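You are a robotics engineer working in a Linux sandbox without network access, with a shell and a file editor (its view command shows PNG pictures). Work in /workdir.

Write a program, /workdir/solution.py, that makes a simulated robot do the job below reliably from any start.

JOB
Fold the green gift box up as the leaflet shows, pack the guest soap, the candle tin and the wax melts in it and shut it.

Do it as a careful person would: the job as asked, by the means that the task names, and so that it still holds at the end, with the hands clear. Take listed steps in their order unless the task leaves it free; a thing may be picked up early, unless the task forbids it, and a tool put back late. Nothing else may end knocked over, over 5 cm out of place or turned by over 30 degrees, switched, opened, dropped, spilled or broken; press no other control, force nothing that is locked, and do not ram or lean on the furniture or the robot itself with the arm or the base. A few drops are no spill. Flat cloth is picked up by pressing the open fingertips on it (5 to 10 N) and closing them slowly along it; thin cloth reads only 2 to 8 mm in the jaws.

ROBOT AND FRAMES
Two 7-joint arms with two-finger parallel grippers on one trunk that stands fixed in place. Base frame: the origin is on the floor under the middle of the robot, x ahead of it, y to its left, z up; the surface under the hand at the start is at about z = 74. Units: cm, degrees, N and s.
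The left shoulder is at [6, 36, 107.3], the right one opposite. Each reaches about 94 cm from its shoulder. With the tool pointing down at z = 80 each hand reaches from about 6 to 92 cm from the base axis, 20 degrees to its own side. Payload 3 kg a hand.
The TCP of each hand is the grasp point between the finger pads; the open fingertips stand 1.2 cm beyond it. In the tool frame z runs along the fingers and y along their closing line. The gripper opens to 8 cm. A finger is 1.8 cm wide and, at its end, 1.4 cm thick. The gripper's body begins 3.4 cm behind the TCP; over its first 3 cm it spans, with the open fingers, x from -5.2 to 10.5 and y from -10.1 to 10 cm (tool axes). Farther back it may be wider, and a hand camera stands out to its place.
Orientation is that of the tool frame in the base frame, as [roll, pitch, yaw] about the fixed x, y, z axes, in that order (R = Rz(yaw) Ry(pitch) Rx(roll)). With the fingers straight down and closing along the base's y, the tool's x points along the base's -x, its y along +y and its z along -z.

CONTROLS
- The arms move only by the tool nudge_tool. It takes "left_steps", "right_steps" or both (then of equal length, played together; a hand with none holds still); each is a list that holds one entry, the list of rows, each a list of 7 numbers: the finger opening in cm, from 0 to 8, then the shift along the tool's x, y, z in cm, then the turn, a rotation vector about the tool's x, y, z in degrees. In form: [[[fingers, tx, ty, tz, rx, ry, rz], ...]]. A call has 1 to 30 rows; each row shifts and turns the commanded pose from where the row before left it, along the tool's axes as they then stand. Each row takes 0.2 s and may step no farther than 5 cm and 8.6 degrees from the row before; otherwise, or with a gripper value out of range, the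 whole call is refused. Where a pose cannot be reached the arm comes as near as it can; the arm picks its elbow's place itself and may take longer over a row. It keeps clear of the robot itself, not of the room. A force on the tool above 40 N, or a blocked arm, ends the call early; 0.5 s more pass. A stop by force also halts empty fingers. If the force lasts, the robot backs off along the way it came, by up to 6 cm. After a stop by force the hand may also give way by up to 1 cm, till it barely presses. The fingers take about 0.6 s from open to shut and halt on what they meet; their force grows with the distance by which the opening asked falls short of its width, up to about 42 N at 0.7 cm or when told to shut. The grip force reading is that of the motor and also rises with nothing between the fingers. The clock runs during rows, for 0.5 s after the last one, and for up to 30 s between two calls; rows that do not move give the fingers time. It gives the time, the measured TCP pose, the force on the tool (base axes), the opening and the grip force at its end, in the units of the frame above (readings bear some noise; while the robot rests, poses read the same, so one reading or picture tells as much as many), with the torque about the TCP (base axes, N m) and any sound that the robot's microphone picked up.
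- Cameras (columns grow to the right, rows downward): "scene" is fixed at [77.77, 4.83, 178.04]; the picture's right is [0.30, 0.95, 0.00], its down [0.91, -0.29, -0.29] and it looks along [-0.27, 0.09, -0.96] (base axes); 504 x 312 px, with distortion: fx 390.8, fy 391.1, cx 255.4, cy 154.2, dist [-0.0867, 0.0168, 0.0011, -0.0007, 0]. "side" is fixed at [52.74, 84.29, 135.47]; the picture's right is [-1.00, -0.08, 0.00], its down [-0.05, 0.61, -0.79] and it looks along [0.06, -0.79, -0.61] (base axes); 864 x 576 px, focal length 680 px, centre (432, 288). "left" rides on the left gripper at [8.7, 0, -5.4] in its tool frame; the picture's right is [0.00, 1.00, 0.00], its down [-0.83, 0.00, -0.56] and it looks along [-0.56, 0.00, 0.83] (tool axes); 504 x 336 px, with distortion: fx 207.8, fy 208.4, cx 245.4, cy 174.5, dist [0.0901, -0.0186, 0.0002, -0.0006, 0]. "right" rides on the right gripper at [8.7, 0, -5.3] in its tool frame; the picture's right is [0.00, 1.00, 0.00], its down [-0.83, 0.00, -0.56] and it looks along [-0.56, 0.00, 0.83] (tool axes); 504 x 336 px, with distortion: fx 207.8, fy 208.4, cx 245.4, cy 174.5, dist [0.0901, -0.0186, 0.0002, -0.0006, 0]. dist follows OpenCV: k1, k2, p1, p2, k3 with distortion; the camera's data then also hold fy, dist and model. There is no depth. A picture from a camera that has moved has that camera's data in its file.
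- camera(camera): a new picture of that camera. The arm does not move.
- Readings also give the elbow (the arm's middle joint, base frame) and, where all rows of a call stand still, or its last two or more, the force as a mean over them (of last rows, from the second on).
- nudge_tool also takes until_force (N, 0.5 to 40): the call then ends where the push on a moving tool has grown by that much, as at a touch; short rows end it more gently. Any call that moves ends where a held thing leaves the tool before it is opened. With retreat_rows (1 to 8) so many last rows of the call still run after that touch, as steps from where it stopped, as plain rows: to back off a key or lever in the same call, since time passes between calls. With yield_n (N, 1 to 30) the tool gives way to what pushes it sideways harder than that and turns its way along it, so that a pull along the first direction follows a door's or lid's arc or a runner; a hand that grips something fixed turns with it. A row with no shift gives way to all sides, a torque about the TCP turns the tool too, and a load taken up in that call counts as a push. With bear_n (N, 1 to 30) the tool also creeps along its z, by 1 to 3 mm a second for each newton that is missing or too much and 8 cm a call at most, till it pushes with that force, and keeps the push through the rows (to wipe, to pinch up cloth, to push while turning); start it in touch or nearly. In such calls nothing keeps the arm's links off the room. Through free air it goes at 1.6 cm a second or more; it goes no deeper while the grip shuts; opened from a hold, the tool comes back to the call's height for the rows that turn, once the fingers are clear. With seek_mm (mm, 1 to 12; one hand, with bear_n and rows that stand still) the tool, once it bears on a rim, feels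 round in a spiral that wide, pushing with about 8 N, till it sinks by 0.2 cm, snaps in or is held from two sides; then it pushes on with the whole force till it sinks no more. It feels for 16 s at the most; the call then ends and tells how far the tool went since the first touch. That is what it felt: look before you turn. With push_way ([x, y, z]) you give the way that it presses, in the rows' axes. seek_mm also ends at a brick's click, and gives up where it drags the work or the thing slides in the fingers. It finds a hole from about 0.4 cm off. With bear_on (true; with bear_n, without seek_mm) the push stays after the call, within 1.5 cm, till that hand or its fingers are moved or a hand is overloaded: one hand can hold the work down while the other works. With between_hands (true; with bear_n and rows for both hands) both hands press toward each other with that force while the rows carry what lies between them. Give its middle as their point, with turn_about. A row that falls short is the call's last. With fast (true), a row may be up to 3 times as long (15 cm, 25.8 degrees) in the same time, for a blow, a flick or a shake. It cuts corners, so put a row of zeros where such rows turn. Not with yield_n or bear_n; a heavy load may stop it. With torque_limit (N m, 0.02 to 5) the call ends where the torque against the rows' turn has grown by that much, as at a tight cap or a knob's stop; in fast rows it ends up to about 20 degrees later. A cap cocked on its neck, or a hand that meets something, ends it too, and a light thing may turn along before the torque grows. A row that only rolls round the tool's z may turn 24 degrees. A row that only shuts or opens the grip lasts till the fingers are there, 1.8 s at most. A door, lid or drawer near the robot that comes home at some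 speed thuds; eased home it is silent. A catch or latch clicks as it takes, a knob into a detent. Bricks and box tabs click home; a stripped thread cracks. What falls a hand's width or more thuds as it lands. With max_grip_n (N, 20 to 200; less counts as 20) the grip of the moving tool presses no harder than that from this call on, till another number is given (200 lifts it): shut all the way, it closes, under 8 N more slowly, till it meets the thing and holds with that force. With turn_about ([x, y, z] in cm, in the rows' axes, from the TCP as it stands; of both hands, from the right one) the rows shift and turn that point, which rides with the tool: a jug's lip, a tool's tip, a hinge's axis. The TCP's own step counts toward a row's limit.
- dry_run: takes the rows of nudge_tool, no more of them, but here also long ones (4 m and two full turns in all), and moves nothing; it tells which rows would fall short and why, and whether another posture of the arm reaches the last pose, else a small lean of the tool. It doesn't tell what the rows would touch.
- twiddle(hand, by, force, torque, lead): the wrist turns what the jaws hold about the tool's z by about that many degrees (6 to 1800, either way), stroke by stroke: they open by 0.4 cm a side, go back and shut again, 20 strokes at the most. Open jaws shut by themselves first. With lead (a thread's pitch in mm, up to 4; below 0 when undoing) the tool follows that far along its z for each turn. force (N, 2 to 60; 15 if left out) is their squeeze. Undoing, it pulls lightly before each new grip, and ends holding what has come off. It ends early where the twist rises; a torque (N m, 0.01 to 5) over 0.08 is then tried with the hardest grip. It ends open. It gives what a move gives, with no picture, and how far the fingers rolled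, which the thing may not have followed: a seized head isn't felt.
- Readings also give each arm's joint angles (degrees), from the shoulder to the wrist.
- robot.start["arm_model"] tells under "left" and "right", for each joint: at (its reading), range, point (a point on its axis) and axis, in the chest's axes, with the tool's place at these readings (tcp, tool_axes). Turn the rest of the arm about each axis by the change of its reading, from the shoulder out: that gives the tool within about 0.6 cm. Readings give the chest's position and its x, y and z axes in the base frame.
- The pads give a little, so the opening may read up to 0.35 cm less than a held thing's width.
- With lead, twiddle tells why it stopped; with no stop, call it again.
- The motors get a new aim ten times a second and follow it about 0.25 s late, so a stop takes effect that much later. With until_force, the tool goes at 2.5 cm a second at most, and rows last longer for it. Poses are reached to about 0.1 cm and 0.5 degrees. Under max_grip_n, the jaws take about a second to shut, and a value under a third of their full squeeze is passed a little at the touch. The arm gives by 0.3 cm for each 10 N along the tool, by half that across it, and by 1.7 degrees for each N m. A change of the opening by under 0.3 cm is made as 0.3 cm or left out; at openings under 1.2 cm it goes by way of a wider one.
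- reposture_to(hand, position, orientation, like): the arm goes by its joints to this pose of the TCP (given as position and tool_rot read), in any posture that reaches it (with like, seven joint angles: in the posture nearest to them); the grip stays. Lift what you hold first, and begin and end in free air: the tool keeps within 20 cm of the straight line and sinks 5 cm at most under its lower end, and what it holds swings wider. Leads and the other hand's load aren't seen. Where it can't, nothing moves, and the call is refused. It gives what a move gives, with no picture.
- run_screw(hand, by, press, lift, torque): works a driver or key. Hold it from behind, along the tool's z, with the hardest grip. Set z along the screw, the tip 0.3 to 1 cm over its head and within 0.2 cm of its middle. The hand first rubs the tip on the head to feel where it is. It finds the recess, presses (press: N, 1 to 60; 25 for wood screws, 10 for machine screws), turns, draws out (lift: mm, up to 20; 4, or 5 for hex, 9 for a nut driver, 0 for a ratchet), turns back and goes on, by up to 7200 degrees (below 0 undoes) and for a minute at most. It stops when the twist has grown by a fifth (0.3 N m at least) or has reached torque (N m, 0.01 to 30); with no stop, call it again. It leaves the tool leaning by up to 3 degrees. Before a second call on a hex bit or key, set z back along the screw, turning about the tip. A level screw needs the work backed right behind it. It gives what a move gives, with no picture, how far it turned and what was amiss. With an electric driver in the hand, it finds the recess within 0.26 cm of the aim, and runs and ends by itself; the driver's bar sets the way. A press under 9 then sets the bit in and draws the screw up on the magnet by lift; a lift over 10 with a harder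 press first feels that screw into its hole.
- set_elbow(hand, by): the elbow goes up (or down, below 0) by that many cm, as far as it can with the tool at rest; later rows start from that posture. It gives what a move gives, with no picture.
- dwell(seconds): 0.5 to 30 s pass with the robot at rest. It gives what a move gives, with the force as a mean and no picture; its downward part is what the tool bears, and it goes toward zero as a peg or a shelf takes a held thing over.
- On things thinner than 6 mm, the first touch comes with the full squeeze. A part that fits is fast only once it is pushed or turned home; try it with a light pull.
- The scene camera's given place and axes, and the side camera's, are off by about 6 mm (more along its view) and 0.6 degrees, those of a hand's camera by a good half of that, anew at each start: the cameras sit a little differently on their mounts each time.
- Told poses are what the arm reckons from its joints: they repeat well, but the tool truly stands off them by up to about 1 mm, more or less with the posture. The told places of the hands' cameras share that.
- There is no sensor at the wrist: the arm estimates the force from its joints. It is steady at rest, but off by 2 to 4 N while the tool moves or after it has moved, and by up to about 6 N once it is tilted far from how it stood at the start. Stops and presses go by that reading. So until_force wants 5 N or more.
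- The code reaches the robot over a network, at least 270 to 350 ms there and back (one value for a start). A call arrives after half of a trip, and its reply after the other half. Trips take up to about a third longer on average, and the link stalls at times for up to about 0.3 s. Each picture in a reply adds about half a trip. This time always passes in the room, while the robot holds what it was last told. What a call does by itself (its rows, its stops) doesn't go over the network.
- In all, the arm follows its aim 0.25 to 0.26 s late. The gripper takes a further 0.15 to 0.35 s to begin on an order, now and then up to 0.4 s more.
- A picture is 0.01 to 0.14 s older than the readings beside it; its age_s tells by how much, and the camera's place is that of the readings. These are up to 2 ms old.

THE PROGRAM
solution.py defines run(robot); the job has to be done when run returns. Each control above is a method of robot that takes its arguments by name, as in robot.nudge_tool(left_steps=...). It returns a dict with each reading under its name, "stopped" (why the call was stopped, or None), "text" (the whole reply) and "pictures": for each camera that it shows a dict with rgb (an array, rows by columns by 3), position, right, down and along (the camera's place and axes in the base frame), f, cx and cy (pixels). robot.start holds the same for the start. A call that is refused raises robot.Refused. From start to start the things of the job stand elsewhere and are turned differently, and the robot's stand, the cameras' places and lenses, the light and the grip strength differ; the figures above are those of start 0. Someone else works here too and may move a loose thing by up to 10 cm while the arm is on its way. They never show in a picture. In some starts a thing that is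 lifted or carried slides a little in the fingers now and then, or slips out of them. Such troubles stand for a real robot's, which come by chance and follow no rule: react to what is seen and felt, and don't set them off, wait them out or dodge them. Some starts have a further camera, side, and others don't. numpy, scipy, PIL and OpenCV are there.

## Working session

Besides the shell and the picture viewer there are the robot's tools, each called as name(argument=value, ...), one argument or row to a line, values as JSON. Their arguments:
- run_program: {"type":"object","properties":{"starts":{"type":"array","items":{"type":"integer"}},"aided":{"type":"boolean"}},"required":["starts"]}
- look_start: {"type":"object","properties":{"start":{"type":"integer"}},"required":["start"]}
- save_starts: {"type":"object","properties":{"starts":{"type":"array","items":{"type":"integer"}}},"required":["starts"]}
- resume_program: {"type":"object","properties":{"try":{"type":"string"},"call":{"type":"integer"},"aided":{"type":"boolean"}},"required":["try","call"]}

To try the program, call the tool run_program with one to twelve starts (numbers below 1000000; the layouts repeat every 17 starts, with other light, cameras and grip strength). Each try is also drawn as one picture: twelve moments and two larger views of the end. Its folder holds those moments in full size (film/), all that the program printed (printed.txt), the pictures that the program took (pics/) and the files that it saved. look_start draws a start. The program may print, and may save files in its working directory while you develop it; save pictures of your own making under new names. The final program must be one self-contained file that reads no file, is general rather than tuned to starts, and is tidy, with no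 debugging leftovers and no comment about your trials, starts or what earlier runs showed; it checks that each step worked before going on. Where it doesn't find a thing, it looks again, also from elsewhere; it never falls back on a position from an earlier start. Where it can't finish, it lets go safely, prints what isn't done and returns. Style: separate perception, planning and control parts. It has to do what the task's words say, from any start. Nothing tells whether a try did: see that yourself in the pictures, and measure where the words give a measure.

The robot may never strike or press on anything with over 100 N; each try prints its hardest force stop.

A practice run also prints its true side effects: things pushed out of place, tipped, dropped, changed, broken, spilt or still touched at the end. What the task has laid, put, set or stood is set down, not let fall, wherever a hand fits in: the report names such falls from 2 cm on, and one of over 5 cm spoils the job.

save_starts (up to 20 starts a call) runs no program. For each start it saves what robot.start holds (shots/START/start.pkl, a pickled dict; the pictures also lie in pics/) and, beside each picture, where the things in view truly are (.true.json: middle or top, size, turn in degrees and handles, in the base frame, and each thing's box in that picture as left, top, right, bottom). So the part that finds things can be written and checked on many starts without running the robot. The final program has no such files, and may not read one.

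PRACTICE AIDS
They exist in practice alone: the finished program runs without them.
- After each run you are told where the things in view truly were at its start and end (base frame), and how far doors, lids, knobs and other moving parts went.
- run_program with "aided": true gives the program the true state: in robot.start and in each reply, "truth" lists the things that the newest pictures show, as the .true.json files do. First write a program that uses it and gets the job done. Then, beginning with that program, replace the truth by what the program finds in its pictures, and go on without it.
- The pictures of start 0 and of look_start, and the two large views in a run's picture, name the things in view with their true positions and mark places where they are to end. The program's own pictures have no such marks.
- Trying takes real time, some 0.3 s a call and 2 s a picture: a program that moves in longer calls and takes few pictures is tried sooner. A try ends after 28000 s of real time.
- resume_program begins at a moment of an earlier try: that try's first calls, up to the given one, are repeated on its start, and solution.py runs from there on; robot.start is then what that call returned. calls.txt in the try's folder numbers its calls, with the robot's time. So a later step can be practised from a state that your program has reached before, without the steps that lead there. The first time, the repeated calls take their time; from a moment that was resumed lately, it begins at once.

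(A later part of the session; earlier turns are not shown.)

```bash
cd /workdir && cat src/3_planning.py src/4_arms.py
```

```text
# ---------------------------------------------------------------------------------------------
# Planning
# ---------------------------------------------------------------------------------------------

Block = namedtuple('Block', 'frame half_u half_v height')

# Heights of the fingertips above the table.
GRASP_HEIGHT, OVER_ITEMS, OVER_WALLS, OVER_ALL = 0.9, 4.2, 7.6, 29.0

DRIFT = (1.2, 0, 6)  # the shift and turn that squeezing two staggered pairs of panels gives the blank

# Each item's u, v and turn in the box, which is filled from the back.
PACKING = {'guest soap': (2.3, 3.2, 90), 'candle tin': (-3.7, 2.5, 0), 'wax melts': (0, -3.8, 90)}


class Scene:
    """What is known of the table and the things on it."""

    def __init__(self):
        self.table_edge = self.leaflet = self.box = None
        self.items = {}

    def inside(self, name):
        return name in self.items and self.box.surrounds(self.items[name])

    def packed(self, name):
        """Whether an item lies in the box and clear of where the wings and the flap will go."""
        return self.inside(name) and abs(self.box.local(self.items[name].point(rim_of(ITEMS[name])))).max() < GOAL + 0.7

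    def move_box(self, box):
        for name in filter(self.inside, ITEMS):
            u, v, _ = self.box.local(self.items[name].origin)
            self.items[name] = box.offset(u, v, self.items[name].yaw - self.box.yaw)
        self.box = box

    def leaflet_stand(self):
        return Block(self.leaflet.offset(LEAFLET_DEPTH / 2, 0), LEAFLET_DEPTH / 2, LEAFLET_WIDTH / 2, LEAFLET_HEIGHT)

    def obstacles(self, but):
        """Everything that the right hand must miss when it handles an item."""
        box, wall, blocks = self.box, WALL + CARD, [self.leaflet_stand()]
        for name, frame in self.items.items():
            if name != but:
                kind = ITEMS[name]
                turns, half = ((0, 30, 60), 0.4) if kind.round else ((0,), 0.5)
                blocks += [Block(frame.offset(0, 0, by), half * kind.length, half * kind.width, kind.height + CARD)
                           for by in turns]
        if box.angles:
            blocks += [Block(box.offset(side * SIDE_HINGE, 0), CARD / 2, END_HINGE, wall) for side in (-1, 1)]
            blocks += [Block(box.offset(0, side * EAR_HINGE), SIDE_HINGE, 0.45, wall) for side in (-1, 1)]
            blocks.append(Block(box.offset(0, 22), SIDE_HINGE, 7, 16))
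            if not box.locked:
                blocks.append(Block(box.offset(0, -12), SIDE_HINGE, 4, 8))
        return blocks


def gap(points, blocks):
    """How near the points, taken along their last axis but one, come to any of the blocks."""
    gaps = []
    for frame, half_u, half_v, height in blocks:
        beyond = abs(frame.local(points)) - [half_u, half_v, height]
        gaps.append(np.linalg.norm(np.maximum(beyond, 0), axis=-1) + np.minimum(beyond.max(axis=-1), 0))
    return np.min(gaps, axis=(0, -1))


class Grasp(namedtuple('Grasp', 'name spot axes opening')):
    """A hold on an item from above: the jaws close across the spot's u."""

    def at(self, point, yaw=None):
        return self._replace(spot=Frame(*point[:2], self.spot.yaw if yaw is None else yaw))

    def pose(self, z, grip=0.0):
        return self.spot.pose((0, 0, z), self.axes, grip)

    def item_points(self, z=GRASP_HEIGHT):
        return self.spot.point(rim_of(ITEMS[self.name]) + (z - GRASP_HEIGHT) * UP)

    def finger_points(self, z=GRASP_HEIGHT):
        pad = self.opening / 2
        return self._placed([(x, side * y, TIP) for side in (-1, 1) for x in (-HALF_FINGER, 0, HALF_FINGER)
                             for y in (pad, pad + FINGER + 0.1)], z)

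    def body_points(self, z=GRASP_HEIGHT):
        """Points a little outside the gripper's body and its camera."""
        body = [(x, y, -5) for x in (-4, 4) for y in (-11.5, -6, 6, 11.5)]
        return self._placed(body + [(12, 0, -6), (-6.5, 0, -6)], z)

    def hand_points(self, z=GRASP_HEIGHT):
        return np.r_[self.finger_points(z), self.body_points(z)]

    def _placed(self, points, z):
        pose = self.pose(z)
        return pose.p + np.array(points) @ pose.R.T


def elbow_room(scene, frame):
    """How far the hands keep from the leaflet while they fold a blank that lies at a frame."""
    hands = [(np.interp(v, [20, 26], [20.5, 18]), v, 0) for v in range(-20, 35, 2)]
    return gap(frame.point(hands), [scene.leaflet_stand()])


def work_place(scene):
    """Where the blank lies well on the table and leaves the hands room, also once folding has turned it.
    With its front folded up, it can lie further to the right, so that the right hand reaches the lid."""
    ys = (2.5, 6, 6, 1 if scene.box.locked else 6)
    for x in np.arange(max(scene.table_edge + 16, 49), scene.table_edge + 11, -0.5):
        place = Frame(x, np.interp(x, (44, 51, 55, 63), ys), -4)
        if min(elbow_room(scene, place), elbow_room(scene, place.offset(*DRIFT))) > 2:
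            break
    return place


def lies_at(box, place, shift=2.0, twist=3.5):
    return place.distance(box) < shift and abs(wrapped(box.yaw - place.yaw)) < twist


def workable(scene, leeway):
    """Whether the hands can go on folding the blank where it lies."""
    box, place = scene.box, work_place(scene)
    return lies_at(box, place, leeway, 14) and elbow_room(scene, box) > min(0, elbow_room(scene, place) - 1.5)


def lane(box, place):
    """The ground that the blank sweeps on its way to the work place, and the fingers there."""
    middle, half = (12.6, 21.6) if box.locked else (7.4, 26.8)
    blocks = [Block(place.offset(0, middle - 0.4), 16, half + 3.2, 9)]
    for part in np.linspace(0, 1, 8):
        x, y, _ = box.origin + part * (place.origin - box.origin)
        passing = Frame(x, y, box.yaw + part * wrapped(place.yaw - box.yaw))
        blocks.append(Block(passing.offset(0, middle), 13.2, half, 9))
    return blocks


def in_the_way(scene, blocks):
    return [name for name, frame in scene.items.items() if gap(frame.point(rim_of(ITEMS[name])), blocks) < 1.5]


def lean_to_reach(frame, shoulder):
    """How far the fingers have to point outward to reach a place."""
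    return np.interp(np.linalg.norm((frame.origin - shoulder)[:2]), [76, 82, 86, 90], [0, 14, 25, 38])


def plan_grasp(scene, name, shoulder, like=90):
    """The grasp with most room round the hand, near a wrist angle, and the room that it has."""
    kind, frame, blocks = ITEMS[name], scene.items[name], scene.obstacles(name)
    lean, outward = lean_to_reach(frame, shoulder), unit((frame.origin - shoulder) * [1, 1, 0])
    options = []
    for yaw in np.arange(-180, 360, 15) if kind.round else frame.yaw + np.arange(-360, 361, 180):
        spot = Frame(*frame.origin[:2], yaw)
        way = outward @ spot.R
        for spare in (1.4, 0.9, 0.5) if WRIST_RANGE[0] <= yaw <= WRIST_RANGE[1] else ():
            grasp = Grasp(name, spot, turn(np.cross(way, UP), lean) @ lengthwise(), kind.width + 2 * spare)
            room, body = min(gap(grasp.hand_points(), blocks), spare), grasp.body_points()
            low = max(0, TABLE + 4 - body[:, 2].min()) + 4 * abs(way[1]) * sin(lean)
            wide = max(0, abs(body[:, 1]).max() - abs(shoulder[1]) - 12)
            options.append((room - 0.3 * low - 0.1 * wide - 0.002 * abs(yaw - like), room, grasp))
    _, room, grasp = max(options, key=lambda option: option[0])
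    return grasp, room


def free_ground(scene, step):
    return level_grid(np.arange(scene.table_edge + 7, 73, step), np.arange(-38, -19, step), TABLE).reshape(-1, 1, 3)


def plan_parking(scene, grasp, keep_clear):
    """The same grasp over the nearest free spot on the right hand's side of the table."""
    spots, blocks = free_ground(scene, 1.0), scene.obstacles(grasp.name)
    shifts = spots - grasp.spot.origin
    item = grasp.item_points() + shifts
    room = np.minimum(gap(item, blocks) - 2, gap(grasp.hand_points() + shifts, blocks))
    passing = np.min([gap(item - part * shifts, blocks) for part in np.arange(0.1, 1, 0.1)], axis=0)
    merit = (8 * np.minimum(room, 2.5) + 30 * np.minimum(gap(item, keep_clear), 3.5) + 6 * np.minimum(passing, 0.5)
             - np.linalg.norm(shifts[:, 0], axis=1))
    return grasp.at(spots[np.argmax(merit), 0])


def plan_packing(scene, grasp):
    """The grasp over the item's place in the box, or over the nearest with room; None without any."""
    box, blocks, (u, v, square) = scene.box, scene.obstacles(grasp.name), PACKING[grasp.name]
    spots = np.array([u, v, 0]) + level_grid(*[np.arange(-10, 10.1, 0.4)] * 2, CARD).reshape(-1, 1, 3)
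    options = []
    for by in (0, 90):
        yaws = box.yaw + square + by + np.arange(-360, 361, 180)
        yaw = min(yaws[(yaws >= WRIST_RANGE[0]) & (yaws <= WRIST_RANGE[1])], key=lambda yaw: abs(yaw - grasp.spot.yaw))
        centred = grasp.at(box.origin, yaw)._replace(opening=ITEMS[grasp.name].width + 0.9)
        item = centred.item_points() + box.way(spots)
        room = np.min([gap(item, blocks), gap(centred.hand_points() + box.way(spots), blocks),
                       GOAL + 0.3 - abs(box.local(item)).max(axis=(1, 2))], axis=0)
        merit = np.minimum(room, 0.3) - 0.01 * np.linalg.norm(spots[:, 0, :2] - [u, v], axis=1) - by / 3000
        best = np.argmax(merit)
        options.append((merit[best], room[best], centred.at(box.point(spots[best, 0]))))
    _, room, target = max(options, key=lambda option: option[0])
    return target if room > 0.1 else None


def plan_route(scene, grasp, target):
    """Poses that carry an item low, round the others, from one grasp to another and turn it where there is room."""
    box, blocks = scene.box, scene.obstacles(grasp.name)
    if box.surrounds(grasp.spot):
        return [grasp.pose(OVER_WALLS), target.pose(OVER_WALLS)]
    if box.surrounds(target.spot):
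        entry = target.at(box.point((box.local(target.spot.origin)[0], -15, 0)))
        return plan_route(scene, grasp, entry) + [entry.pose(OVER_WALLS), target.pose(OVER_WALLS)]

    spots = np.r_[free_ground(scene, 3.0), [[grasp.spot.origin], [target.spot.origin]]]
    turning = [grasp.at(grasp.spot.origin, yaw) for yaw in np.linspace(grasp.spot.yaw, target.spot.yaw, 8)]
    stages = [(hold, 1) for hold in turning] + [(end, k / 12) for end in (grasp, target) for k in range(1, 12)]

    def room(points):
        return np.min([gap(points(hold) + part * (spots - hold.spot.origin), blocks) for hold, part in stages], axis=0)

    beside, below = room(lambda hold: hold.hand_points(OVER_ITEMS)), room(Grasp.item_points)
    length = sum(np.linalg.norm(spots[:, 0] - end.spot.origin, axis=1) for end in (grasp, target))
    via = spots[np.argmax(80 * np.minimum(beside, 0.75) + 25 * np.minimum(below, 1) - length), 0]
    return [hold.pose(OVER_ITEMS) for hold in (grasp, grasp.at(via), target.at(via), target)]


# ---------------------------------------------------------------------------------------------
# Control: the arms
# ---------------------------------------------------------------------------------------------

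class Setback(Exception):
    """A step did not go as planned; the job looks again and repeats it."""


class OutOfReach(Setback):
    """An arm cannot follow its way in the posture that it has."""


class Unfinished(Exception):
    """The job cannot go on."""


class Linkage:
    """One arm's joints: which posture suits a pose, and how far the arm gives under a load."""

    STIFFNESS = np.array([1550, 1550, 1550, 1550, 500, 300, 50.0])  # N m / rad

    def __init__(self, start, hand):
        model = start['arm_model'][hand]
        chest, axes = np.array(start['chest position']), np.array(start['chest axes'])
        self.hand, self.side = hand, HANDS[hand]
        self.zero, self.range = np.array(model['at']), np.array(model['range'])
        self.points = np.array(model['point']) @ axes + chest
        self.axes = np.array([unit(a) for a in np.array(model['axis']) @ axes])
        self.tcp = np.array(model['tcp']) @ axes + chest
        self.tool = (np.array(model['tool_axes']) @ axes).T

    def chain(self, joints):
        """The TCP, the tool's axes, and a point and the axis of each joint."""
        R, t, points, axes = np.eye(3), np.zeros(3), [], []
        for point, axis, angle in zip(self.points, self.axes, np.array(joints) - self.zero):
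            points.append(R @ point + t)
            axes.append(R @ axis)
            joint = turn(axis, angle)
            t = t + R @ (point - joint @ point)
            R = R @ joint
        return R @ self.tcp + t, R @ self.tool, np.array(points), np.array(axes)

    def posture(self, pose, twist=None):
        """Joint angles for a pose with the elbow up, where it is clear of the room. Unless the upper
        arm's twist is given, the elbow goes a little inward as the arm reaches down."""

        def miss(joints):
            tcp, tool, _, _ = self.chain(joints)
            wanted = np.interp(joints[1], [0, 25], [0, -28]) if twist is None else twist
            return np.r_[tcp - pose.p, 20 * (tool - pose.R).ravel(), 0.1 * (joints[2] - wanted)]

        x, y, _ = pose.p - self.points[0]
        heading = math.degrees(math.atan2(-self.side * y, x))
        seed = [heading, 15, 0, 125, 20, 45, heading + self.side * wrist_angle(self.hand, pose.R)]
        return least_squares(miss, np.clip(seed, *(self.range + [1, -1]).T), bounds=self.range.T, max_nfev=25).x

    def give(self, joints, wrench):
        """Shift (cm) and turn (rad) of the TCP under a force and a torque (N m)."""
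        tcp, _, points, axes = self.chain(joints)
        jacobian = np.vstack([np.cross(axes, tcp - points).T / 100, axes.T])
        motion = jacobian @ (jacobian.T @ wrench / self.STIFFNESS)
        return 100 * motion[:3], motion[3:]


class Arms:
    """Moves both hands through poses of the base frame and keeps their latest readings."""

    MAX_ROWS = 30

    def __init__(self, robot):
        self.robot = robot
        self.readings = robot.start
        self.linkage = {hand: Linkage(robot.start, hand) for hand in HANDS}
        self.aim = {hand: self.pose(hand) for hand in HANDS}
        self.clicks = 0

    def pose(self, hand):
        R = Rotation.from_euler('xyz', self.readings[hand + '_tool_rot'], degrees=True).as_matrix()
        return Pose(np.array(self.readings[hand + '_position']), R, min(OPEN, max(0.0, self.width(hand))))

    def where(self, hand, tool_point=(0, 0, TIP)):
        pose = self.pose(hand)
        return pose.p + pose.R @ np.asarray(tool_point, float)

    def force(self, hand):
        return np.array(self.readings[hand + '_contact_force'])

    def width(self, hand):
        return self.readings[hand + '_grip_width']

    def laden(self):
        """Whether the right hand has shut on something thicker than card."""
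        return self.aim['right'].grip == 0 and self.width('right') > 1.8

    def joints(self, hand):
        return self.readings[hand + '_joint angles']

    def loaded(self, hand, pose, loads):
        """The aim that brings the tool to a pose while it bears the loads, as (tool point, force)."""
        wrench = sum(np.r_[force, np.cross(pose.R @ np.asarray(point) / 100, force)] for point, force in loads)
        shift, twist = self.linkage[hand].give(self.joints(hand), wrench)
        return Pose(pose.p - shift, Rotation.from_rotvec(-twist).as_matrix() @ pose.R, pose.grip)

    def move(self, ways, step=4.0, swing=7.5, **options):
        """Take each hand through its poses, at most step cm and swing degrees a row; tells whether it
        stopped at a touch."""
        paths = {hand: self._path(hand, way, step, swing) for hand, way in ways.items()}
        rows, laden = max(len(path) for path in paths.values()), self.laden()
        paths = {hand: path + path[-1:] * (rows - len(path)) for hand, path in paths.items()}
        for first in range(0, rows, self.MAX_ROWS):
            stop = self._nudge({hand: path[first:first + self.MAX_ROWS] for hand, path in paths.items()}, options)
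            if not stop:
                continue
            if 'until_force' in options and 'as was asked' in stop:
                return True
            if laden or 'left the tool' not in stop:
                raise (OutOfReach if 'out of reach' in stop else Setback)(stop)
            row = min(first + int(re.search(r'row (\d+)', stop).group(1)), rows) - 1
            return self.move({hand: path[row:] for hand, path in paths.items()}, step, swing, **options)
        return False

    def roam(self, ways, **options):
        """Go through free air; an arm that runs out of reach well above the box stays where it got to."""
        try:
            self.move(ways, **options)
        except OutOfReach:
            for hand, way in ways.items():
                with suppress(OutOfReach):
                    self.move({hand: way[-1:]}, **options)
                if self.where(hand)[2] < TABLE + 9:
                    raise

    def settle(self):
        """Bring hands that stand off their aim onto it."""
        ways = {}
        for hand, aim in self.aim.items():
            pose = self.pose(hand)
            off = Rotation.from_matrix(pose.R @ aim.R.T).magnitude()
            astray = np.linalg.norm(pose.p - aim.p) > 0.15 or off > 0.012
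            if astray and np.linalg.norm(self.force(hand)) < 5:
                ways[hand] = [aim]
                self._adopt(hand)
        if ways:
            self.move(ways)

    def reach(self, ways, **options):
        self.move(ways, **options)
        self.settle()

    def swing(self, hand, pose, twist=None):
        """Go by the joints, through free air, into the usual posture for a pose."""
        try:
            self.readings = self.robot.reposture_to(
                hand=hand, position=pose.p.tolist(), like=self.linkage[hand].posture(pose, twist).tolist(),
                orientation=Rotation.from_matrix(pose.R).as_euler('xyz', degrees=True).tolist())
        except self.robot.Refused as why:
            log('REFUSED %s %s' % (hand, why))  #D
            self.move({hand: [pose]})
        self._adopt(hand)
        if self.readings['stopped']:
            raise Setback(self.readings['stopped'])

    def stand(self, ways, twists=None):
        """Go through free air, and take up each arm's usual posture at the end of its way."""
        self.roam(ways)
        for hand, (*_, goal) in ways.items():
            twist = (twists or {}).get(hand)
            if abs(self.linkage[hand].posture(goal, twist) - self.joints(hand)).max() > 15:
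                self.swing(hand, goal, twist)

    def lift(self, by, *hands):
        self.move({hand: [shifted(self.aim[hand], by * UP)] for hand in hands})

    def grip(self, hand, opening, **options):
        self.move({hand: [self.aim[hand]._replace(grip=opening)] * 4}, **options)

    def bear(self, hand, force, grip=None, keep=False):
        """Press straight down with a force; with keep, go on pressing while the other hand works."""
        aim = self.aim[hand] if grip is None else self.aim[hand]._replace(grip=grip)
        options = {'bear_on': True} if keep else {}
        self.move({hand: [aim] * 6}, bear_n=force, push_way=(aim.R.T @ DOWN).tolist(), **options)

    def touch(self, hand, depth=2.5):
        """Go down until the fingers meet something; tells whether they did."""
        return self.move({hand: [shifted(self.aim[hand], depth * DOWN)]}, step=0.25, until_force=5)

    def picture(self, camera):
        return self.robot.camera(camera=camera)['pictures'][camera]

    def _adopt(self, hand):
        self.aim[hand] = self.pose(hand)._replace(grip=self.aim[hand].grip)

    def _path(self, hand, way, step, swing):
        path, start = [], self.aim[hand]
        for goal in way:
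            yaw = wrist_angle(hand, goal.R) - wrist_angle(hand, start.R)
            tilt = Rotation.from_matrix(start.R.T @ turn(UP, -yaw) @ goal.R).as_rotvec()
            rows = max(1, math.ceil(np.linalg.norm(goal.p - start.p) / step),
                       math.ceil(np.linalg.norm(np.degrees(start.R @ tilt) + yaw * UP) / swing))
            for part in np.arange(1, rows + 1) / rows:
                R = turn(UP, yaw * part) @ start.R @ Rotation.from_rotvec(tilt * part).as_matrix()
                path.append(Pose(start.p + (goal.p - start.p) * part, R, goal.grip))
            start = goal
        return path

    def _nudge(self, paths, options):
        steps = {}
        for hand, path in paths.items():
            rows = []
            for pose in path:
                last = self.aim[hand]
                twist = Rotation.from_matrix(last.R.T @ pose.R).as_rotvec(degrees=True)
                rows.append([float(pose.grip), *(last.R.T @ (pose.p - last.p)).tolist(), *twist.tolist()])
                self.aim[hand] = pose
            steps[hand + '_steps'] = [rows]
        self.readings = self.robot.nudge_tool(**steps, **options)
        self.clicks += str(self.readings.get('heard', '')).count('click')
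        short = [f'{key}: {why}' for key, why in self.readings.items() if 'out of reach' in key]
        stop = self.readings['stopped'] or ', '.join(short)
        if stop or 'bear_n' in options:
            for hand in paths:
                self._adopt(hand)
        return stop
```

```bash
cd /workdir && sed -n 1,330p src/5_skills.py
```

```text
# ---------------------------------------------------------------------------------------------
# Control: folding
# ---------------------------------------------------------------------------------------------

class Flap:
    """A panel on the rim of the blank, with the hand that folds it by its outer finger."""

    def __init__(self, arms, box, name, hand, hinge, outward, camera, width, lean=0.0, gain=1.0, binding=20):
        self.arms, self.hand, self.width, self.lean, self.gain = arms, hand, width, lean, gain
        self.angle, self.standing = box[name], box[name] > 55
        self.binding = binding  # N cm that the crease resists with when it is folded right over
        self.hinge = box.point([*hinge, 0])
        self.outward, self.camera = box.way(outward), box.way(camera)
        self.outer = np.sign(np.cross(DOWN, self.camera) @ self.outward)
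        self.corner = HALF_FINGER if lean else 0.0
        self.straddle = width + 1.2

    def pad(self, grip):
        """The lower edge of the outer finger's pad, in the tool frame."""
        return np.array([self.corner, self.outer * grip / 2, TIP])

    def pose(self, out, up, roll=0.0, grip=OPEN, inward=0.0, down=0.0, hold=0.0):
        """The aim for the pad's edge, measured from the hinge, as it pushes inward and down and
        the inner finger holds the blank down."""
        R = turn(np.cross(self.outward, UP), roll) @ tool_axes(
            DOWN * cos(self.lean) - self.camera * sin(self.lean), self.camera)
        pad = self.pad(grip)
        inner = [self.corner, -self.outer * (grip / 2 + 1.15), TIP]
        finger_give = inward / 60 if grip < OPEN else 0.0
        at = self.hinge + self.outward * (out - finger_give) + UP * up
        loads = [(pad, self.outward * inward + UP * down), (inner, UP * hold)]
        return self.arms.loaded(self.hand, Pose(at - R @ pad, R, grip), loads)

    def thrust(self, angle):
        """The force that the hand bears along the panel."""
        angle *= self.gain
        return self.arms.force(self.hand) @ (self.outward * cos(angle) + UP * sin(angle))

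    def scooped(self, angle, thrust):
        """The pad wedged against the panel's cut edge, carrying it up by friction."""
        angle *= self.gain
        slant = angle - math.degrees(math.asin(min(1.9 * angle, 25) / self.width / thrust))
        up = 0.18 + self.width * sin(angle) - CARD / 2 * cos(angle)
        roll = math.degrees(math.asin((up - 0.33) / 9.15))
        out = self.width * cos(angle) + CARD / 2 * sin(angle)
        return self.pose(out, up, roll, OPEN, thrust * cos(slant), thrust * sin(slant), 5)

    def bent(self, angle, pushing=True, clear=0.0):
        """The pad pushing the panel, once it stands off the table, to an angle."""
        moment = np.interp(angle, [20, 60, 138, 143], [24, 18, 18, self.binding]) if pushing else 0.0
        if angle <= 90:
            out = self.width * cos(angle) + CARD / 2 * sin(angle) + clear
            up = CARD / 2 + self.width * sin(angle) - CARD / 2 * cos(angle) - 0.9
            roll = np.interp(angle, [25, 70], [-3, 0])
            return self.pose(out, up, roll, self.straddle, moment / self.width / sin(angle), 2 * pushing)
        reach = self.width - 0.9
        out = reach * cos(angle) + CARD / 2 * sin(angle)
        up = CARD / 2 + reach * sin(angle) - CARD / 2 * cos(angle)
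        return self.pose(out, up, 0, self.straddle, moment / reach * sin(angle), -moment / reach * cos(angle))

    def start(self):
        """The angle at which the pad takes the panel up for bending."""
        return min(self.angle, 85) if self.standing else 18

    def beside(self):
        """How far out from the hinge the pad comes down clear of the panel."""
        return self.width * cos(self.start()) + 2.5 if self.standing else self.width + 1


def facing_flaps(arms, box, panel, hinge, width, binding, middle):
    """Two panels across the blank from each other, for hands that work back to back."""
    return [Flap(arms, box, name, hand, (side * hinge, middle + 2.3 * side), side * U, side * V, width, 24, 1, binding)
            for name, (hand, side) in zip(both(panel), HANDS.items())]


def wings(arms, box, middle=WING_MIDDLE):
    return facing_flaps(arms, box, 'wing', WING_HINGE, WING, 20, middle)


def sides(arms, box):
    return facing_flaps(arms, box, 'side', SIDE_HINGE, WALL, 55, -2)


def back_to_back(arms, box, v, z, twists=None):
    """Bring the hands over the blank, their jaws across it and their wrists leaning apart."""
    arms.move({hand: [arms.aim[hand]._replace(R=box.R @ crosswise(hand, 24))] for hand in HANDS})
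    arms.stand({hand: [box.pose((8 * side, v + 7 * side, z), crosswise(hand, 24), OPEN)]
                for hand, side in HANDS.items()}, twists)


def over_wings(arms, box):
    back_to_back(arms, box, WING_MIDDLE, 15)
    return wings(arms, box)


def over_sides(arms, box):
    back_to_back(arms, box, -2, 15, {'left': 60, 'right': 5})
    return sides(arms, box)


def lid_flap(arms, box, u=0):
    return Flap(arms, box, 'flap', 'left', (u, FLAP_HINGE), V, -U, FLAP)


def ends(arms, box):
    return [lid_flap(arms, box), Flap(arms, box, 'inner wall', 'right', (0, -14.1), -V, -U, 5.0, gain=1.2)]


def scoop(arms, flaps, thrust):
    """Break the creases of two opposite panels that lie flat, by squeezing their cut edges."""

    def together(way, **options):
        arms.move({flap.hand: way(flap) for flap in flaps}, **options)

    together(lambda f: [f.pose(f.width + 0.85, 9, -4), f.pose(f.width + 0.85, 3, -4)])
    arms.settle()
    together(lambda f: [f.pose(f.width + 0.85, 0.8, -4)], step=1)
    together(lambda f: [f.pose(f.width + 0.85, -0.1, -4, down=3)], step=0.3)
    for flap in flaps:
        flap.hinge[2] += np.clip(arms.where(flap.hand, flap.pad(OPEN))[2] - 0.05 - flap.hinge[2], -0.2, 0.3)
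    log('table', [f.hinge[2] for f in flaps])  #D
    together(lambda f: [f.pose(f.width + 0.85, 0.03, -4, down=4), f.pose(f.width, 0.03, -4, down=4),
                    f.pose(f.width, 0.03, -4, inward=8, down=4)], step=0.3)
    together(lambda f: [f.pose(f.width, 0.03, -1.7, OPEN, 8, 3, 3), f.pose(f.width, 0.03, -1.7, OPEN, thrust, 2, 6)],
         step=0.3, swing=1)
    asked = thrust + np.clip(thrust - np.mean([f.thrust(0) for f in flaps]), -4, 8)
    together(lambda f: [f.pose(f.width, 0.03, -1.7, OPEN, asked, 2, 6)])
    log('squeezed %.1f' % asked)  #D
    for angle in range(6, 43, 6):
        together(lambda f: [f.scooped(angle - 3, asked), f.scooped(angle, asked)])
        felt = [f.thrust(angle) for f in flaps]
        log('scoop %d %.1f %.1f %.1f' % (angle, asked, *felt))  #D
        if min(felt) < 10 and angle <= 30:
            raise Setback('a finger slid off the edge of its panel')
        asked = np.clip(asked + 0.5 * (thrust - np.mean(felt) - angle / 30), thrust - 8, thrust + 9)
    together(lambda f: [f.pose(f.width + 0.85, f.width * sin(42 * f.gain), 12), f.pose(f.width + 0.85, 8)], step=0.8)
    log('scooped')  #D


def come_over(arms, flaps):
    arms.reach({f.hand: [f.pose(f.beside(), up, 0, f.straddle) for up in (9, 6 if f.standing else 3)] for f in flaps})


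def straddle(arms, flaps):
    """Put each hand's outer finger against the cut edge of its panel, scooped or standing."""
    arms.move({f.hand: [f.bent(f.start(), False, clear=2.3 if f.standing else 1), f.bent(f.start(), False)]
               for f in flaps}, step=0.7)


def bend(arms, flap, angle):
    """Fold a straddled panel over to an angle, and come back with it."""
    arms.move({flap.hand: [flap.bent(a) for a in [*np.arange(flap.start(), angle - 2, 5), angle]]}, step=1)
    log('bent')  #D
    if angle > 140:
        wanted = flap.bent(angle, pushing=False)
        short = np.clip(arms.pose(flap.hand).p[2] - wanted.p[2], 0, 0.4)
        arms.move({flap.hand: [shifted(arms.aim[flap.hand], 1.3 * short * DOWN)] * 2}, step=0.2)
        log('short %.2f' % short)  #D
    arms.move({flap.hand: [flap.bent(a, False) for a in [*np.arange(angle, 92, -8), 90]]}, step=1)
    flap.standing = True


def bend_pair(arms, flaps, angle, enough):
    """Fold two opposite panels in turn; the idle hand keeps the blank from sliding."""
    straddle(arms, flaps)
    for flap, idle in zip(flaps, flaps[::-1]):
        if flap.angle < enough:
            if idle.standing:
                arms.move({idle.hand: [idle.pose(CARD / 2, idle.width - 3.6, 0, idle.straddle)]}, step=0.7)
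            bend(arms, flap, angle)
    arms.move({f.hand: [f.pose(3, f.width - 1.5, 0, f.straddle)] for f in flaps}, step=1)
    log('released')  #D


def fold_sides(arms, box, angle, enough):
    flaps = over_sides(arms, box)
    come_over(arms, flaps)
    bend_pair(arms, flaps, angle, enough)
    arms.move({f.hand: [f.pose(3, 10, 0, f.straddle)] for f in flaps}, step=1)


def hold_down(arms, box, hand, v, force):
    """Pin the blank to the table with the open fingers."""
    arms.reach({hand: [box.pose((0, v, z), lengthwise(), OPEN) for z in (10, 2.3)]})
    if not arms.touch(hand, 3):
        raise Setback('the %s hand did not meet the blank' % hand)
    arms.bear(hand, force, keep=True)


def fold_ear(arms, box, hand, side):
    """Swing an ear round into the box and squeeze it against its side wall."""
    end, wide = HANDS[hand], 6.5

    def pad(inward, beyond, grip=wide, z=3.5):
        at = (side * (SIDE_HINGE - inward + grip / 2), end * (EAR_HINGE + beyond), z + 0.34)
        return box.pose(at, crosswise(hand, 22), grip, (-HALF_FINGER, 0, TIP))

    def swung(angle, reach=4.4):
        lag = np.interp(angle, [60, 110], [1.3, 0])
        return pad(reach * sin(angle) - CARD / 2 * cos(angle) - lag, reach * cos(angle) + CARD / 2 * sin(angle))

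    arms.reach({hand: [pad(-4.6, 4.2, 1.5, z) for z in (7.3, 6.2)]})
    arms.move({hand: [pad(-4.6, 4.2, 1.5)] * 2 + [swung(a) for a in range(10, 121, 10)] + [pad(3.3, -4)]}, step=1)
    arms.move({hand: [pad(1.05, -4, 1.2)] * 4}, step=0.4)
    log('ear squeezed')  #D
    arms.move({hand: [pad(3.6, -4)] * 3 + [swung(a) for a in (120, 100, 80, 65)]}, step=1)
    arms.lift(6, hand)


def fold_ears(arms, box, hand, ear, enough):
    """Turn a pair of ears in with one hand while the other, its elbow out of the way, pins the blank."""
    other, v = ('right', -13.5) if hand == 'left' else ('left', 12.5)
    arms.stand({hand: [box.pose((0, 18 * HANDS[hand], 16), crosswise(hand, 10), OPEN)],
                other: [box.pose((0, v, 16), lengthwise(), OPEN)]}, {other: 15})
    hold_down(arms, box, other, v, 15)
    for name in ('near', 'far'):
        if box[name + ' ' + ear] < enough:
            fold_ear(arms, box, hand, SIDES[name])


def raise_front(arms, box):
    """With the floor pinned, lift the front panels by their scooped end to crease the front wall."""

    def outer_pad(v, z, lean):
        return box.pose((0, v, z), lengthwise(lean), 6.0, (0, -3, TIP))

    hold_down(arms, box, 'left', 9, 20)
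    arms.reach({'right': [outer_pad(-20, 9, 14), outer_pad(-20, 2.5, 14)]})
    arms.move({'right': [outer_pad(*w) for w in (
        (-20, 0.6, 14), (-18.6, 0.6, 14), (-17.7, 1.4, 18), (-16.2, 2.8, 22), (-14.5, 4.3, 22),
        (-13, 5.5, 22), (-11, 6.8, 22), (-8.7, 7.5, 22))]}, step=0.5)
    log('front up')  #D
    arms.move({'right': [outer_pad(-15, 7.5, 22), outer_pad(-18, 12, 12)]}, step=1)


def press_back_ears(arms, box):
    """Pin the box by the tops of its back ears, which also draws both sides upright."""

    def tips(z, grip):
        return box.pose((0, 8.6, z), crosswise('left', 12), grip)

    arms.stand({'left': [box.pose((0, 14, 18), crosswise('left'), OPEN)]})
    arms.reach({'left': [tips(11, OPEN), tips(6.8, OPEN)]})
    arms.move({'left': [tips(5.5, OPEN), tips(5.2, 7.5), tips(4.9, 7.0)]}, step=0.3)
    for grip in (7.0, 6.2, 5.4):
        arms.bear('left', 15, grip, keep=True)
        log('ears pressed')  #D


def front_jaws(box, z, grip, v=-8.3):
    """The right hand's jaws astride the finished front wall."""
    return box.pose((0, v, z), lengthwise(), grip)


def roll_front(arms, box):
    """Push the front wall up and roll the inner wall over the ears and down behind it. The finger
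    first presses close to the wall's top, so that both creases of the roll-over take their share,
    and rises as it closes, so that the tabs do not dig into the floor."""

    def pad(side, v, z, lean, grip):
        return box.pose((0, v, z), lengthwise(lean), grip, (0, side * grip / 2, TIP))

    inner, outer = partial(pad, 1), partial(pad, -1)
    if box['inner wall'] < 40:
        arms.reach({'right': [inner(-17, 12, 20, 5.3), inner(-17.5, 6.8, 20, 5.3)]})
        arms.move({'right': [inner(-9.5, 6.8, 20, 5.3), inner(-7.2, 6.6, 20, 5.3)]}, step=0.6)
        log('over')  #D
        arms.move({'right': [inner(-6.9, z, 20, 5.3) for z in (5.3, 4.4, 4.4)]}, step=0.25)
    else:
        arms.reach({'right': [outer(-14, 10, 20, OPEN), outer(-14, 3.7, 20, OPEN)]})
        arms.move({'right': [outer(-9.2, 3.7, 20, OPEN)] + [outer(-9.3, 3.7, 20, 3.0)] * 4}, step=0.5)
    log('(pressed')  #D
    for place in ((-6.6, 4.1, 10, 3.4), (-6.2, 3.9, 0, 2.8), (-5.4, 3, 0, 3.5), (-5.4, 1.1, 0, 3.5),
                  (-6.4, 1.3, 0, 2.4), (-7.2, 1.6, 0, 1.6)):
        arms.move({'right': [inner(*place)] * 2}, step=0.4)
        log(str(place))  #D


def click_tabs(arms, box):
    """Shut the jaws on the front wall, which brings its tabs over their slots; then bear on it with
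    the palm while the jaws slacken and only guide it."""
    level = box.local(arms.where('right'))[1]
    arms.move({'right': [front_jaws(box, 1.6, 1.6, level)] + [front_jaws(box, 1.8, 0.0, level)] * 4}, step=0.4)
    log('centred')  #D
    for force in (18, 24, 30, 30):
        for push, grip in [(5, 1.25), (5, 0.0)] + [(force, 0.0), (force, 1.25)] * 2:
            if arms.clicks < TABS:
                arms.bear('right', push, grip)
                log('tabs %d %.1f' % (push, grip))  #D
    for grip in (1.25, 1.6):
        arms.bear('right', 30, grip)
        log('seated')  #D
    arms.grip('right', OPEN)


def lock_front(arms, box):
    """Stand the front wall up, roll it over the ears and click its two tabs home."""
    if box['front wall'] < 80:
        arms.clicks = 0
    press_back_ears(arms, box)
    roll_front(arms, box)
    arms.lift(8, 'left')
    click_tabs(arms, box)


def before_lid(box, v, z, edge):
    """The upper (-1) or lower (1) edge of the right fingertips, which come from the box's front."""
    return box.pose((0, v, z), crosswise('right', 38), OPEN, (edge * HALF_FINGER, 0, TIP))


def hold_front(arms, box):
    """Pin the box with the ends of the right fingers, which lean out of the lid's way, on the front wall's edge."""
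    arms.stand({'right': [before_lid(box, -14, 15, 1)]})
    arms.reach({'right': [before_lid(box, -8.5, 8, 0)]})
    arms.move({'right': [before_lid(box, -8.5, 6.5, 0)]}, step=0.7)
    if not arms.touch('right', 1.8):
        raise Setback('the right hand did not meet the front wall')
    arms.bear('right', 20, keep=True)
    log('front held')  #D


def on_flap(box, reach, rise, fold, grip, aside=0.0):
    """The left fingertips astride the lid's flap and some way from its hinge, given the lid's rise and the flap's fold."""

    def way(angle):
        return np.array([0, cos(angle), sin(angle)])

    at = END_HINGE * V + CARD / 2 * UP + (WALL + LID) * way(rise) + reach * way(rise + fold)
```

```bash
cd /workdir && sed -n 330,600p src/5_skills.py
```

```text
    at = END_HINGE * V + CARD / 2 * UP + (WALL + LID) * way(rise) + reach * way(rise + fold)
    return box.pose(at + 2 * U, lengthwise(rise + fold - 90), grip, (0, aside, TIP))


def pinch_flap(arms, box, reach):
    """Take the flap in the left jaws, first tipping it up between them if the lid lies on the table;
    returns the lid's rise and the flap's fold."""
    angles = (box['back wall'], box['flap']) if box['back wall'] > 6 else (0, 76)
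    if angles[0]:
        arms.reach({'left': [on_flap(box, out, *angles, OPEN) for out in (9, reach)]}, step=1)
        log('at flap')  #D
        shutting = [on_flap(box, reach, *angles, grip) for grip in (5, 2)]
    else:
        flap = lid_flap(arms, box, 2)
        come_over(arms, [flap])
        straddle(arms, [flap])
        arms.move({'left': [flap.bent(angle) for angle in np.linspace(flap.start(), 78, 13)]}, step=1)
        log('flap tipped')  #D
        shutting = [on_flap(box, reach, *angles, grip, (grip - CARD) / 2) for grip in (5.3, 4.3, 3.3, 2.3, 1.3)]
    arms.move({'left': [pose for pose in shutting for _ in range(2)]}, step=1)
    log('flap between')  #D
    arms.move({'left': [on_flap(box, reach, *angles, 0.0)] * 4})
    log('flap pinched')  #D
    return angles


def lead_lid(arms, box, reach, *stages):
    """With the box pinned, lead the lid by its flap through stages of rise and fold; then let go."""
    hold_front(arms, box)
    for start, end in zip((pinch_flap(arms, box, reach), *stages), stages):
        arms.move({'left': [on_flap(box, reach, *angles, 0.0) for angles in np.linspace(start, end, 15)]}, step=1.5)
        log('led %s %.2f' % (end, arms.width('left')))  #D
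        if arms.width('left') < CARD / 2:
            raise Setback('the flap is not in the jaws')
    arms.move({'left': [on_flap(box, out, *stages[-1], 5.0) for out in (reach, reach, reach, 9)]})
    log('lid let go')  #D


def raise_back(arms, box):
    """Stand the back wall up by the lid. It springs back part of the way."""
    lead_lid(arms, box, 0.6, (50, 35), (92, -4), (30, 22))


def fold_wings(arms, box, angle, enough):
    """Fold the lid's wings in against the table. The right hand leads the springy lid down and up again."""
    far, near = wings(arms, box, 25.3)
    radius = box.local(near.hinge)[1] - END_HINGE

    def arc(out, up):
        low = near.pose(out, up, 0, near.straddle)
        return [shifted(low, radius * box.way((0, cos(rise) - 1, sin(rise)))) for rise in range(0, 56, 5)]

    *down, top = arc(near.beside(), 0.5)
    back_to_back(arms, box, 24, 25)
    arms.reach({'right': [shifted(top, 6 * UP), top]})
    arms.move({'right': down[::-1]}, step=1)
    log('lid down')  #D
    come_over(arms, [far])
    log('over wing')  #D
    bend_pair(arms, [far, near], angle, enough)
    arms.move({'left': [far.pose(3, up, 0, far.straddle) for up in (6, 23)]}, step=2)
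    log('left off')  #D
    arms.move({'right': arc(3, WING - 1.5)}, step=1)
    log('lid up')  #D


def fold_flap(arms, box):
    """Fold the flap in past square."""
    lead_lid(arms, box, 2.4, (22, 120), (28, 60))


def behind_lid(box, v, z):
    return box.pose((0, v, z), crosswise('left', 32), OPEN, (-HALF_FINGER, 0, TIP))


def pushing_lid(box, rise):
    """The left fingertips behind the lid while it rises with the back wall."""
    reach = np.interp(rise, [30, 90], [20, 17.5])
    return behind_lid(box, END_HINGE + reach * cos(rise), CARD / 2 + reach * sin(rise))


def on_lid(angle, reach, off=0.0):
    """A point on the outside of the lid, which stands at an angle to the upright back wall."""
    off += CARD / 2
    return np.array([0, END_HINGE - reach * sin(angle) + off * cos(angle),
                     CARD / 2 + WALL + reach * cos(angle) + off * sin(angle)])


def cradle(box, angle, twist=90):
    """One left fingertip on the lid; as the lid comes down, the other backs up the back wall."""
    span, at = 7.1, on_lid(angle, 6.5 + 2.5 * cos(twist))
    lean = min(32, math.degrees(math.acos((END_HINGE + CARD / 2 - at[1]) / span)))
    at += (on_lid(angle, 0, FINGER * sin(twist)) - on_lid(angle, 0)) * max(0, sin(90 - angle - lean))
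    return box.pose(at - U * span / 2 * cos(twist), crosswise('left', lean) @ turn(UP, -twist), span,
                    (-HALF_FINGER * cos(twist), -span / 2, TIP))


def press_home(arms, box):
    """Press the lid's front edge down; tells whether it went as low as the walls."""
    arms.move({'right': [before_lid(box, -6.5, 5.15, 1)] * 2}, step=0.2, until_force=20)
    home = arms.where('right', (HALF_FINGER, 0, TIP))[2] < TABLE + WALL + 0.9
    log('pressed', home)  #D
    arms.lift(3, 'right')
    return home


def press_again(arms, box):
    """Press home a lid that already has its wings and its flap in the box."""
    arms.stand({'right': [before_lid(box, -10, 14, 1)]})
    arms.reach({'right': [before_lid(box, -6, 11, 1)]})
    return press_home(arms, box)


def shut_lid(arms, box):
    """Swing the lid over with the left hand; the right holds the box, then tucks the flap in."""
    front = partial(before_lid, box)

    def both_fingers(angle, reach):
        return box.pose(on_lid(angle, reach), crosswise('left', 32), 7.1, (-HALF_FINGER, 0, TIP))

    arms.stand({'left': [behind_lid(box, 37, 27)]})
    arms.reach({'left': [behind_lid(box, 37, 9), behind_lid(box, 28, 7)]})
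    hold_front(arms, box)
    arms.move({'left': [pushing_lid(box, rise) for rise in range(30, 91, 5)]}, step=1.5)
    arms.move({'left': [both_fingers(angle, np.interp(angle, [20, 42], [12, 9])) for angle in range(6, 43, 4)]}, step=1)
    log('lid 42')  #D
    arms.move({'left': [cradle(box, 42, twist) for twist in range(6, 91, 6)]}, step=1)
    log('pivoted')  #D
    arms.reach({'right': [front(-8.8, 6.2, 1), front(-14.5, 8.2, -1), front(-14.5, 10.2, -1)]}, step=0.7)
    log('hold off')  #D
    arms.move({'left': [cradle(box, angle) for angle in range(45, 73, 3)]}, step=0.4)
    log('lid 72')  #D
    for v, z in ((-11.5, 10.2), (-10.2, 9.4), (-9.3, 7.9), (-8.2, 7.4), (-7.2, 6.9)):
        arms.move({'right': [front(v, z, -1)]}, step=0.4)
        log('tuck')  #D
    arms.move({'left': [cradle(box, 79)], 'right': [front(-7.45, 6.8, -1)]}, step=0.15)
    log('lid 79')  #D
    arms.move({'right': [front(-12, 7.5, -1)]}, step=1)
    log('off')  #D
    arms.move({'left': [cradle(box, 85)]}, step=0.2, until_force=18)
    log('lid 85')  #D
    arms.move({'right': [front(-12, 10, 1), front(-6.5, 10, 1), front(-6.5, 8.3, 1)]}, step=1.5)
    arms.move({'right': [front(-6.5, 5.6, 1)]}, step=0.25, until_force=12)
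    log('lid 90')  #D
    arms.move({'left': [shifted(arms.aim['left'], box.way(way)) for way in (0.6 * V + UP, 2 * V + 8 * UP)]}, step=1)
    return press_home(arms, box)


# ---------------------------------------------------------------------------------------------
# Control: carrying
# ---------------------------------------------------------------------------------------------

def cross_over(arms, pose):
    """Take the right hand up, and over everything on the table, to above a pose."""
    for start in (arms.aim['right'], pose):
        rise = TABLE + OVER_ALL + TIP - start.p[2]
        if start is pose or rise > 3:
            arms.swing('right', shifted(start, rise * UP))


def drag(arms, box, goal):
    """Slide the blank along the table with the left fingertips, which slip on it, most of all as they turn."""
    aside = Frame(goal.origin[0], min(goal.origin[1], box.origin[1]) - 28, 0)
    cross_over(arms, aside.pose((0, 0, 0), lengthwise(), OPEN))
    v = 9 if box.angles else 6
    hold_down(arms, box, 'left', v, 12)
    start, shift, twist = arms.aim['left'], 1.1 * (goal.point(v * V) - box.point(v * V)), wrapped(goal.yaw - box.yaw)
    twist = np.clip(1.8 * twist + np.clip(twist, -4, 4), -45, 45)
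    way = [Pose(start.p + part * shift, turn(UP, part * twist) @ start.R, OPEN) for part in (0.02, 0.06, 1)]
    arms.move({'left': way}, step=0.8, swing=2, bear_n=12)
    log('dragged')  #D


def shift_box(arms, box, goal):
    """Slide the box along the table by its finished front wall."""
    arms.reach({'right': [front_jaws(box, 12, 3.5), front_jaws(box, 6.5, 3.5)]})
    arms.move({'right': [front_jaws(box, 1.3, 3.5)] + [front_jaws(box, 1.3, 0.0)] * 4}, step=1)
    arms.reach({'right': [front_jaws(goal, 1.3, 0.0)]}, step=0.6, swing=1.5)
    arms.grip('right', 4)
    log('shifted')  #D


def hover(arms, grasp, z):
    """Bring the open right hand over an item, from above everything else if it has far to go."""
    aim, goal = arms.aim['right'], grasp.pose(z, grasp.opening)
    if np.linalg.norm((goal.p - aim.p)[:2]) > 5 or abs(wrist_angle('right', goal.R) - wrist_angle('right', aim.R)) > 20:
        cross_over(arms, goal)
    arms.reach({'right': [goal]}, step=3)


def holds(arms, name):
    return arms.laden() and abs(arms.width('right') - ITEMS[name].width) < 0.6


def pick(arms, grasp, floor):
    """Come down round an item and grip it gently."""
    z = floor + GRASP_HEIGHT
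    if arms.move({'right': [grasp.pose(z, grasp.opening)]}, step=0.5, until_force=8):
        raise Setback('the fingers came down on something')
    arms.move({'right': [grasp.pose(z)] * 7}, max_grip_n=20)
    log('gripped')  #D
    if not holds(arms, grasp.name):
        raise Setback('the %s is not squarely in the jaws' % grasp.name)


def carry(arms, name, route):
    arms.move({'right': route[:1]}, step=1)
    arms.reach({'right': route[1:]}, step=2, swing=6)
    log('carried')  #D
    if not holds(arms, name):
        raise Setback('the %s slipped out of the jaws' % name)


def put(arms, grasp, floor):
    """Lower the held item until it stands, and let it go."""
    z = floor + GRASP_HEIGHT
    arms.move({'right': [grasp.pose(z - 0.4)]}, step=0.3, until_force=6)
    log('down')  #D
    if arms.where('right')[2] > TABLE + z + 1.2:
        raise Setback('the %s came down on something' % grasp.name)
    opening = ITEMS[grasp.name].width + 0.9
    arms.grip('right', opening)
    arms.move({'right': [grasp.pose(OVER_WALLS + 1, opening)]}, step=1.5)


# ---------------------------------------------------------------------------------------------
# Control: standing back
# ---------------------------------------------------------------------------------------------

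def let_go(arms):
    """Set down whatever item is held, let go of the card and draw the fingers straight back,
    last those that pin the box."""
    if arms.laden():
        with suppress(Setback):
            arms.touch('right', max(0.3, arms.where('right')[2] - TABLE - 0.5))
        with suppress(Setback):
            arms.grip('right', min(OPEN, arms.width('right') + 1))
    else:
        for hand in HANDS:
            with suppress(Setback):
                if 0.15 < arms.width(hand) < 4.2:
                    arms.grip(hand, OPEN)
    for hand in sorted(HANDS, key=lambda hand: arms.force(hand)[2]):
        with suppress(Setback):
            if arms.where(hand)[2] < TABLE + 24:
                arms.move({hand: [shifted(arms.aim[hand], -5 * arms.aim[hand].R[:, 2])]}, step=1.5)


def stand_back(arms, frame, views):
    """Draw the hands up and apart along a frame's v, and then to their places for looking."""
    if frame.local(arms.where('right'))[1] < -24:
        cross_over(arms, views['right'])
    ways = {}
    for hand, view in views.items():
        aim, side = arms.aim[hand], HANDS[hand]
        _, out, up = frame.local(view.p) - frame.local(aim.p)
        ways[hand] = [shifted(aim, frame.way((0, side * np.clip(side * by, 0, 9), max(0, up)))) for by in (0, out)]
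    arms.roam(ways, max_grip_n=200)
    arms.swing('right', views['right'])
    arms.stand({hand: [view] for hand, view in views.items()})
```

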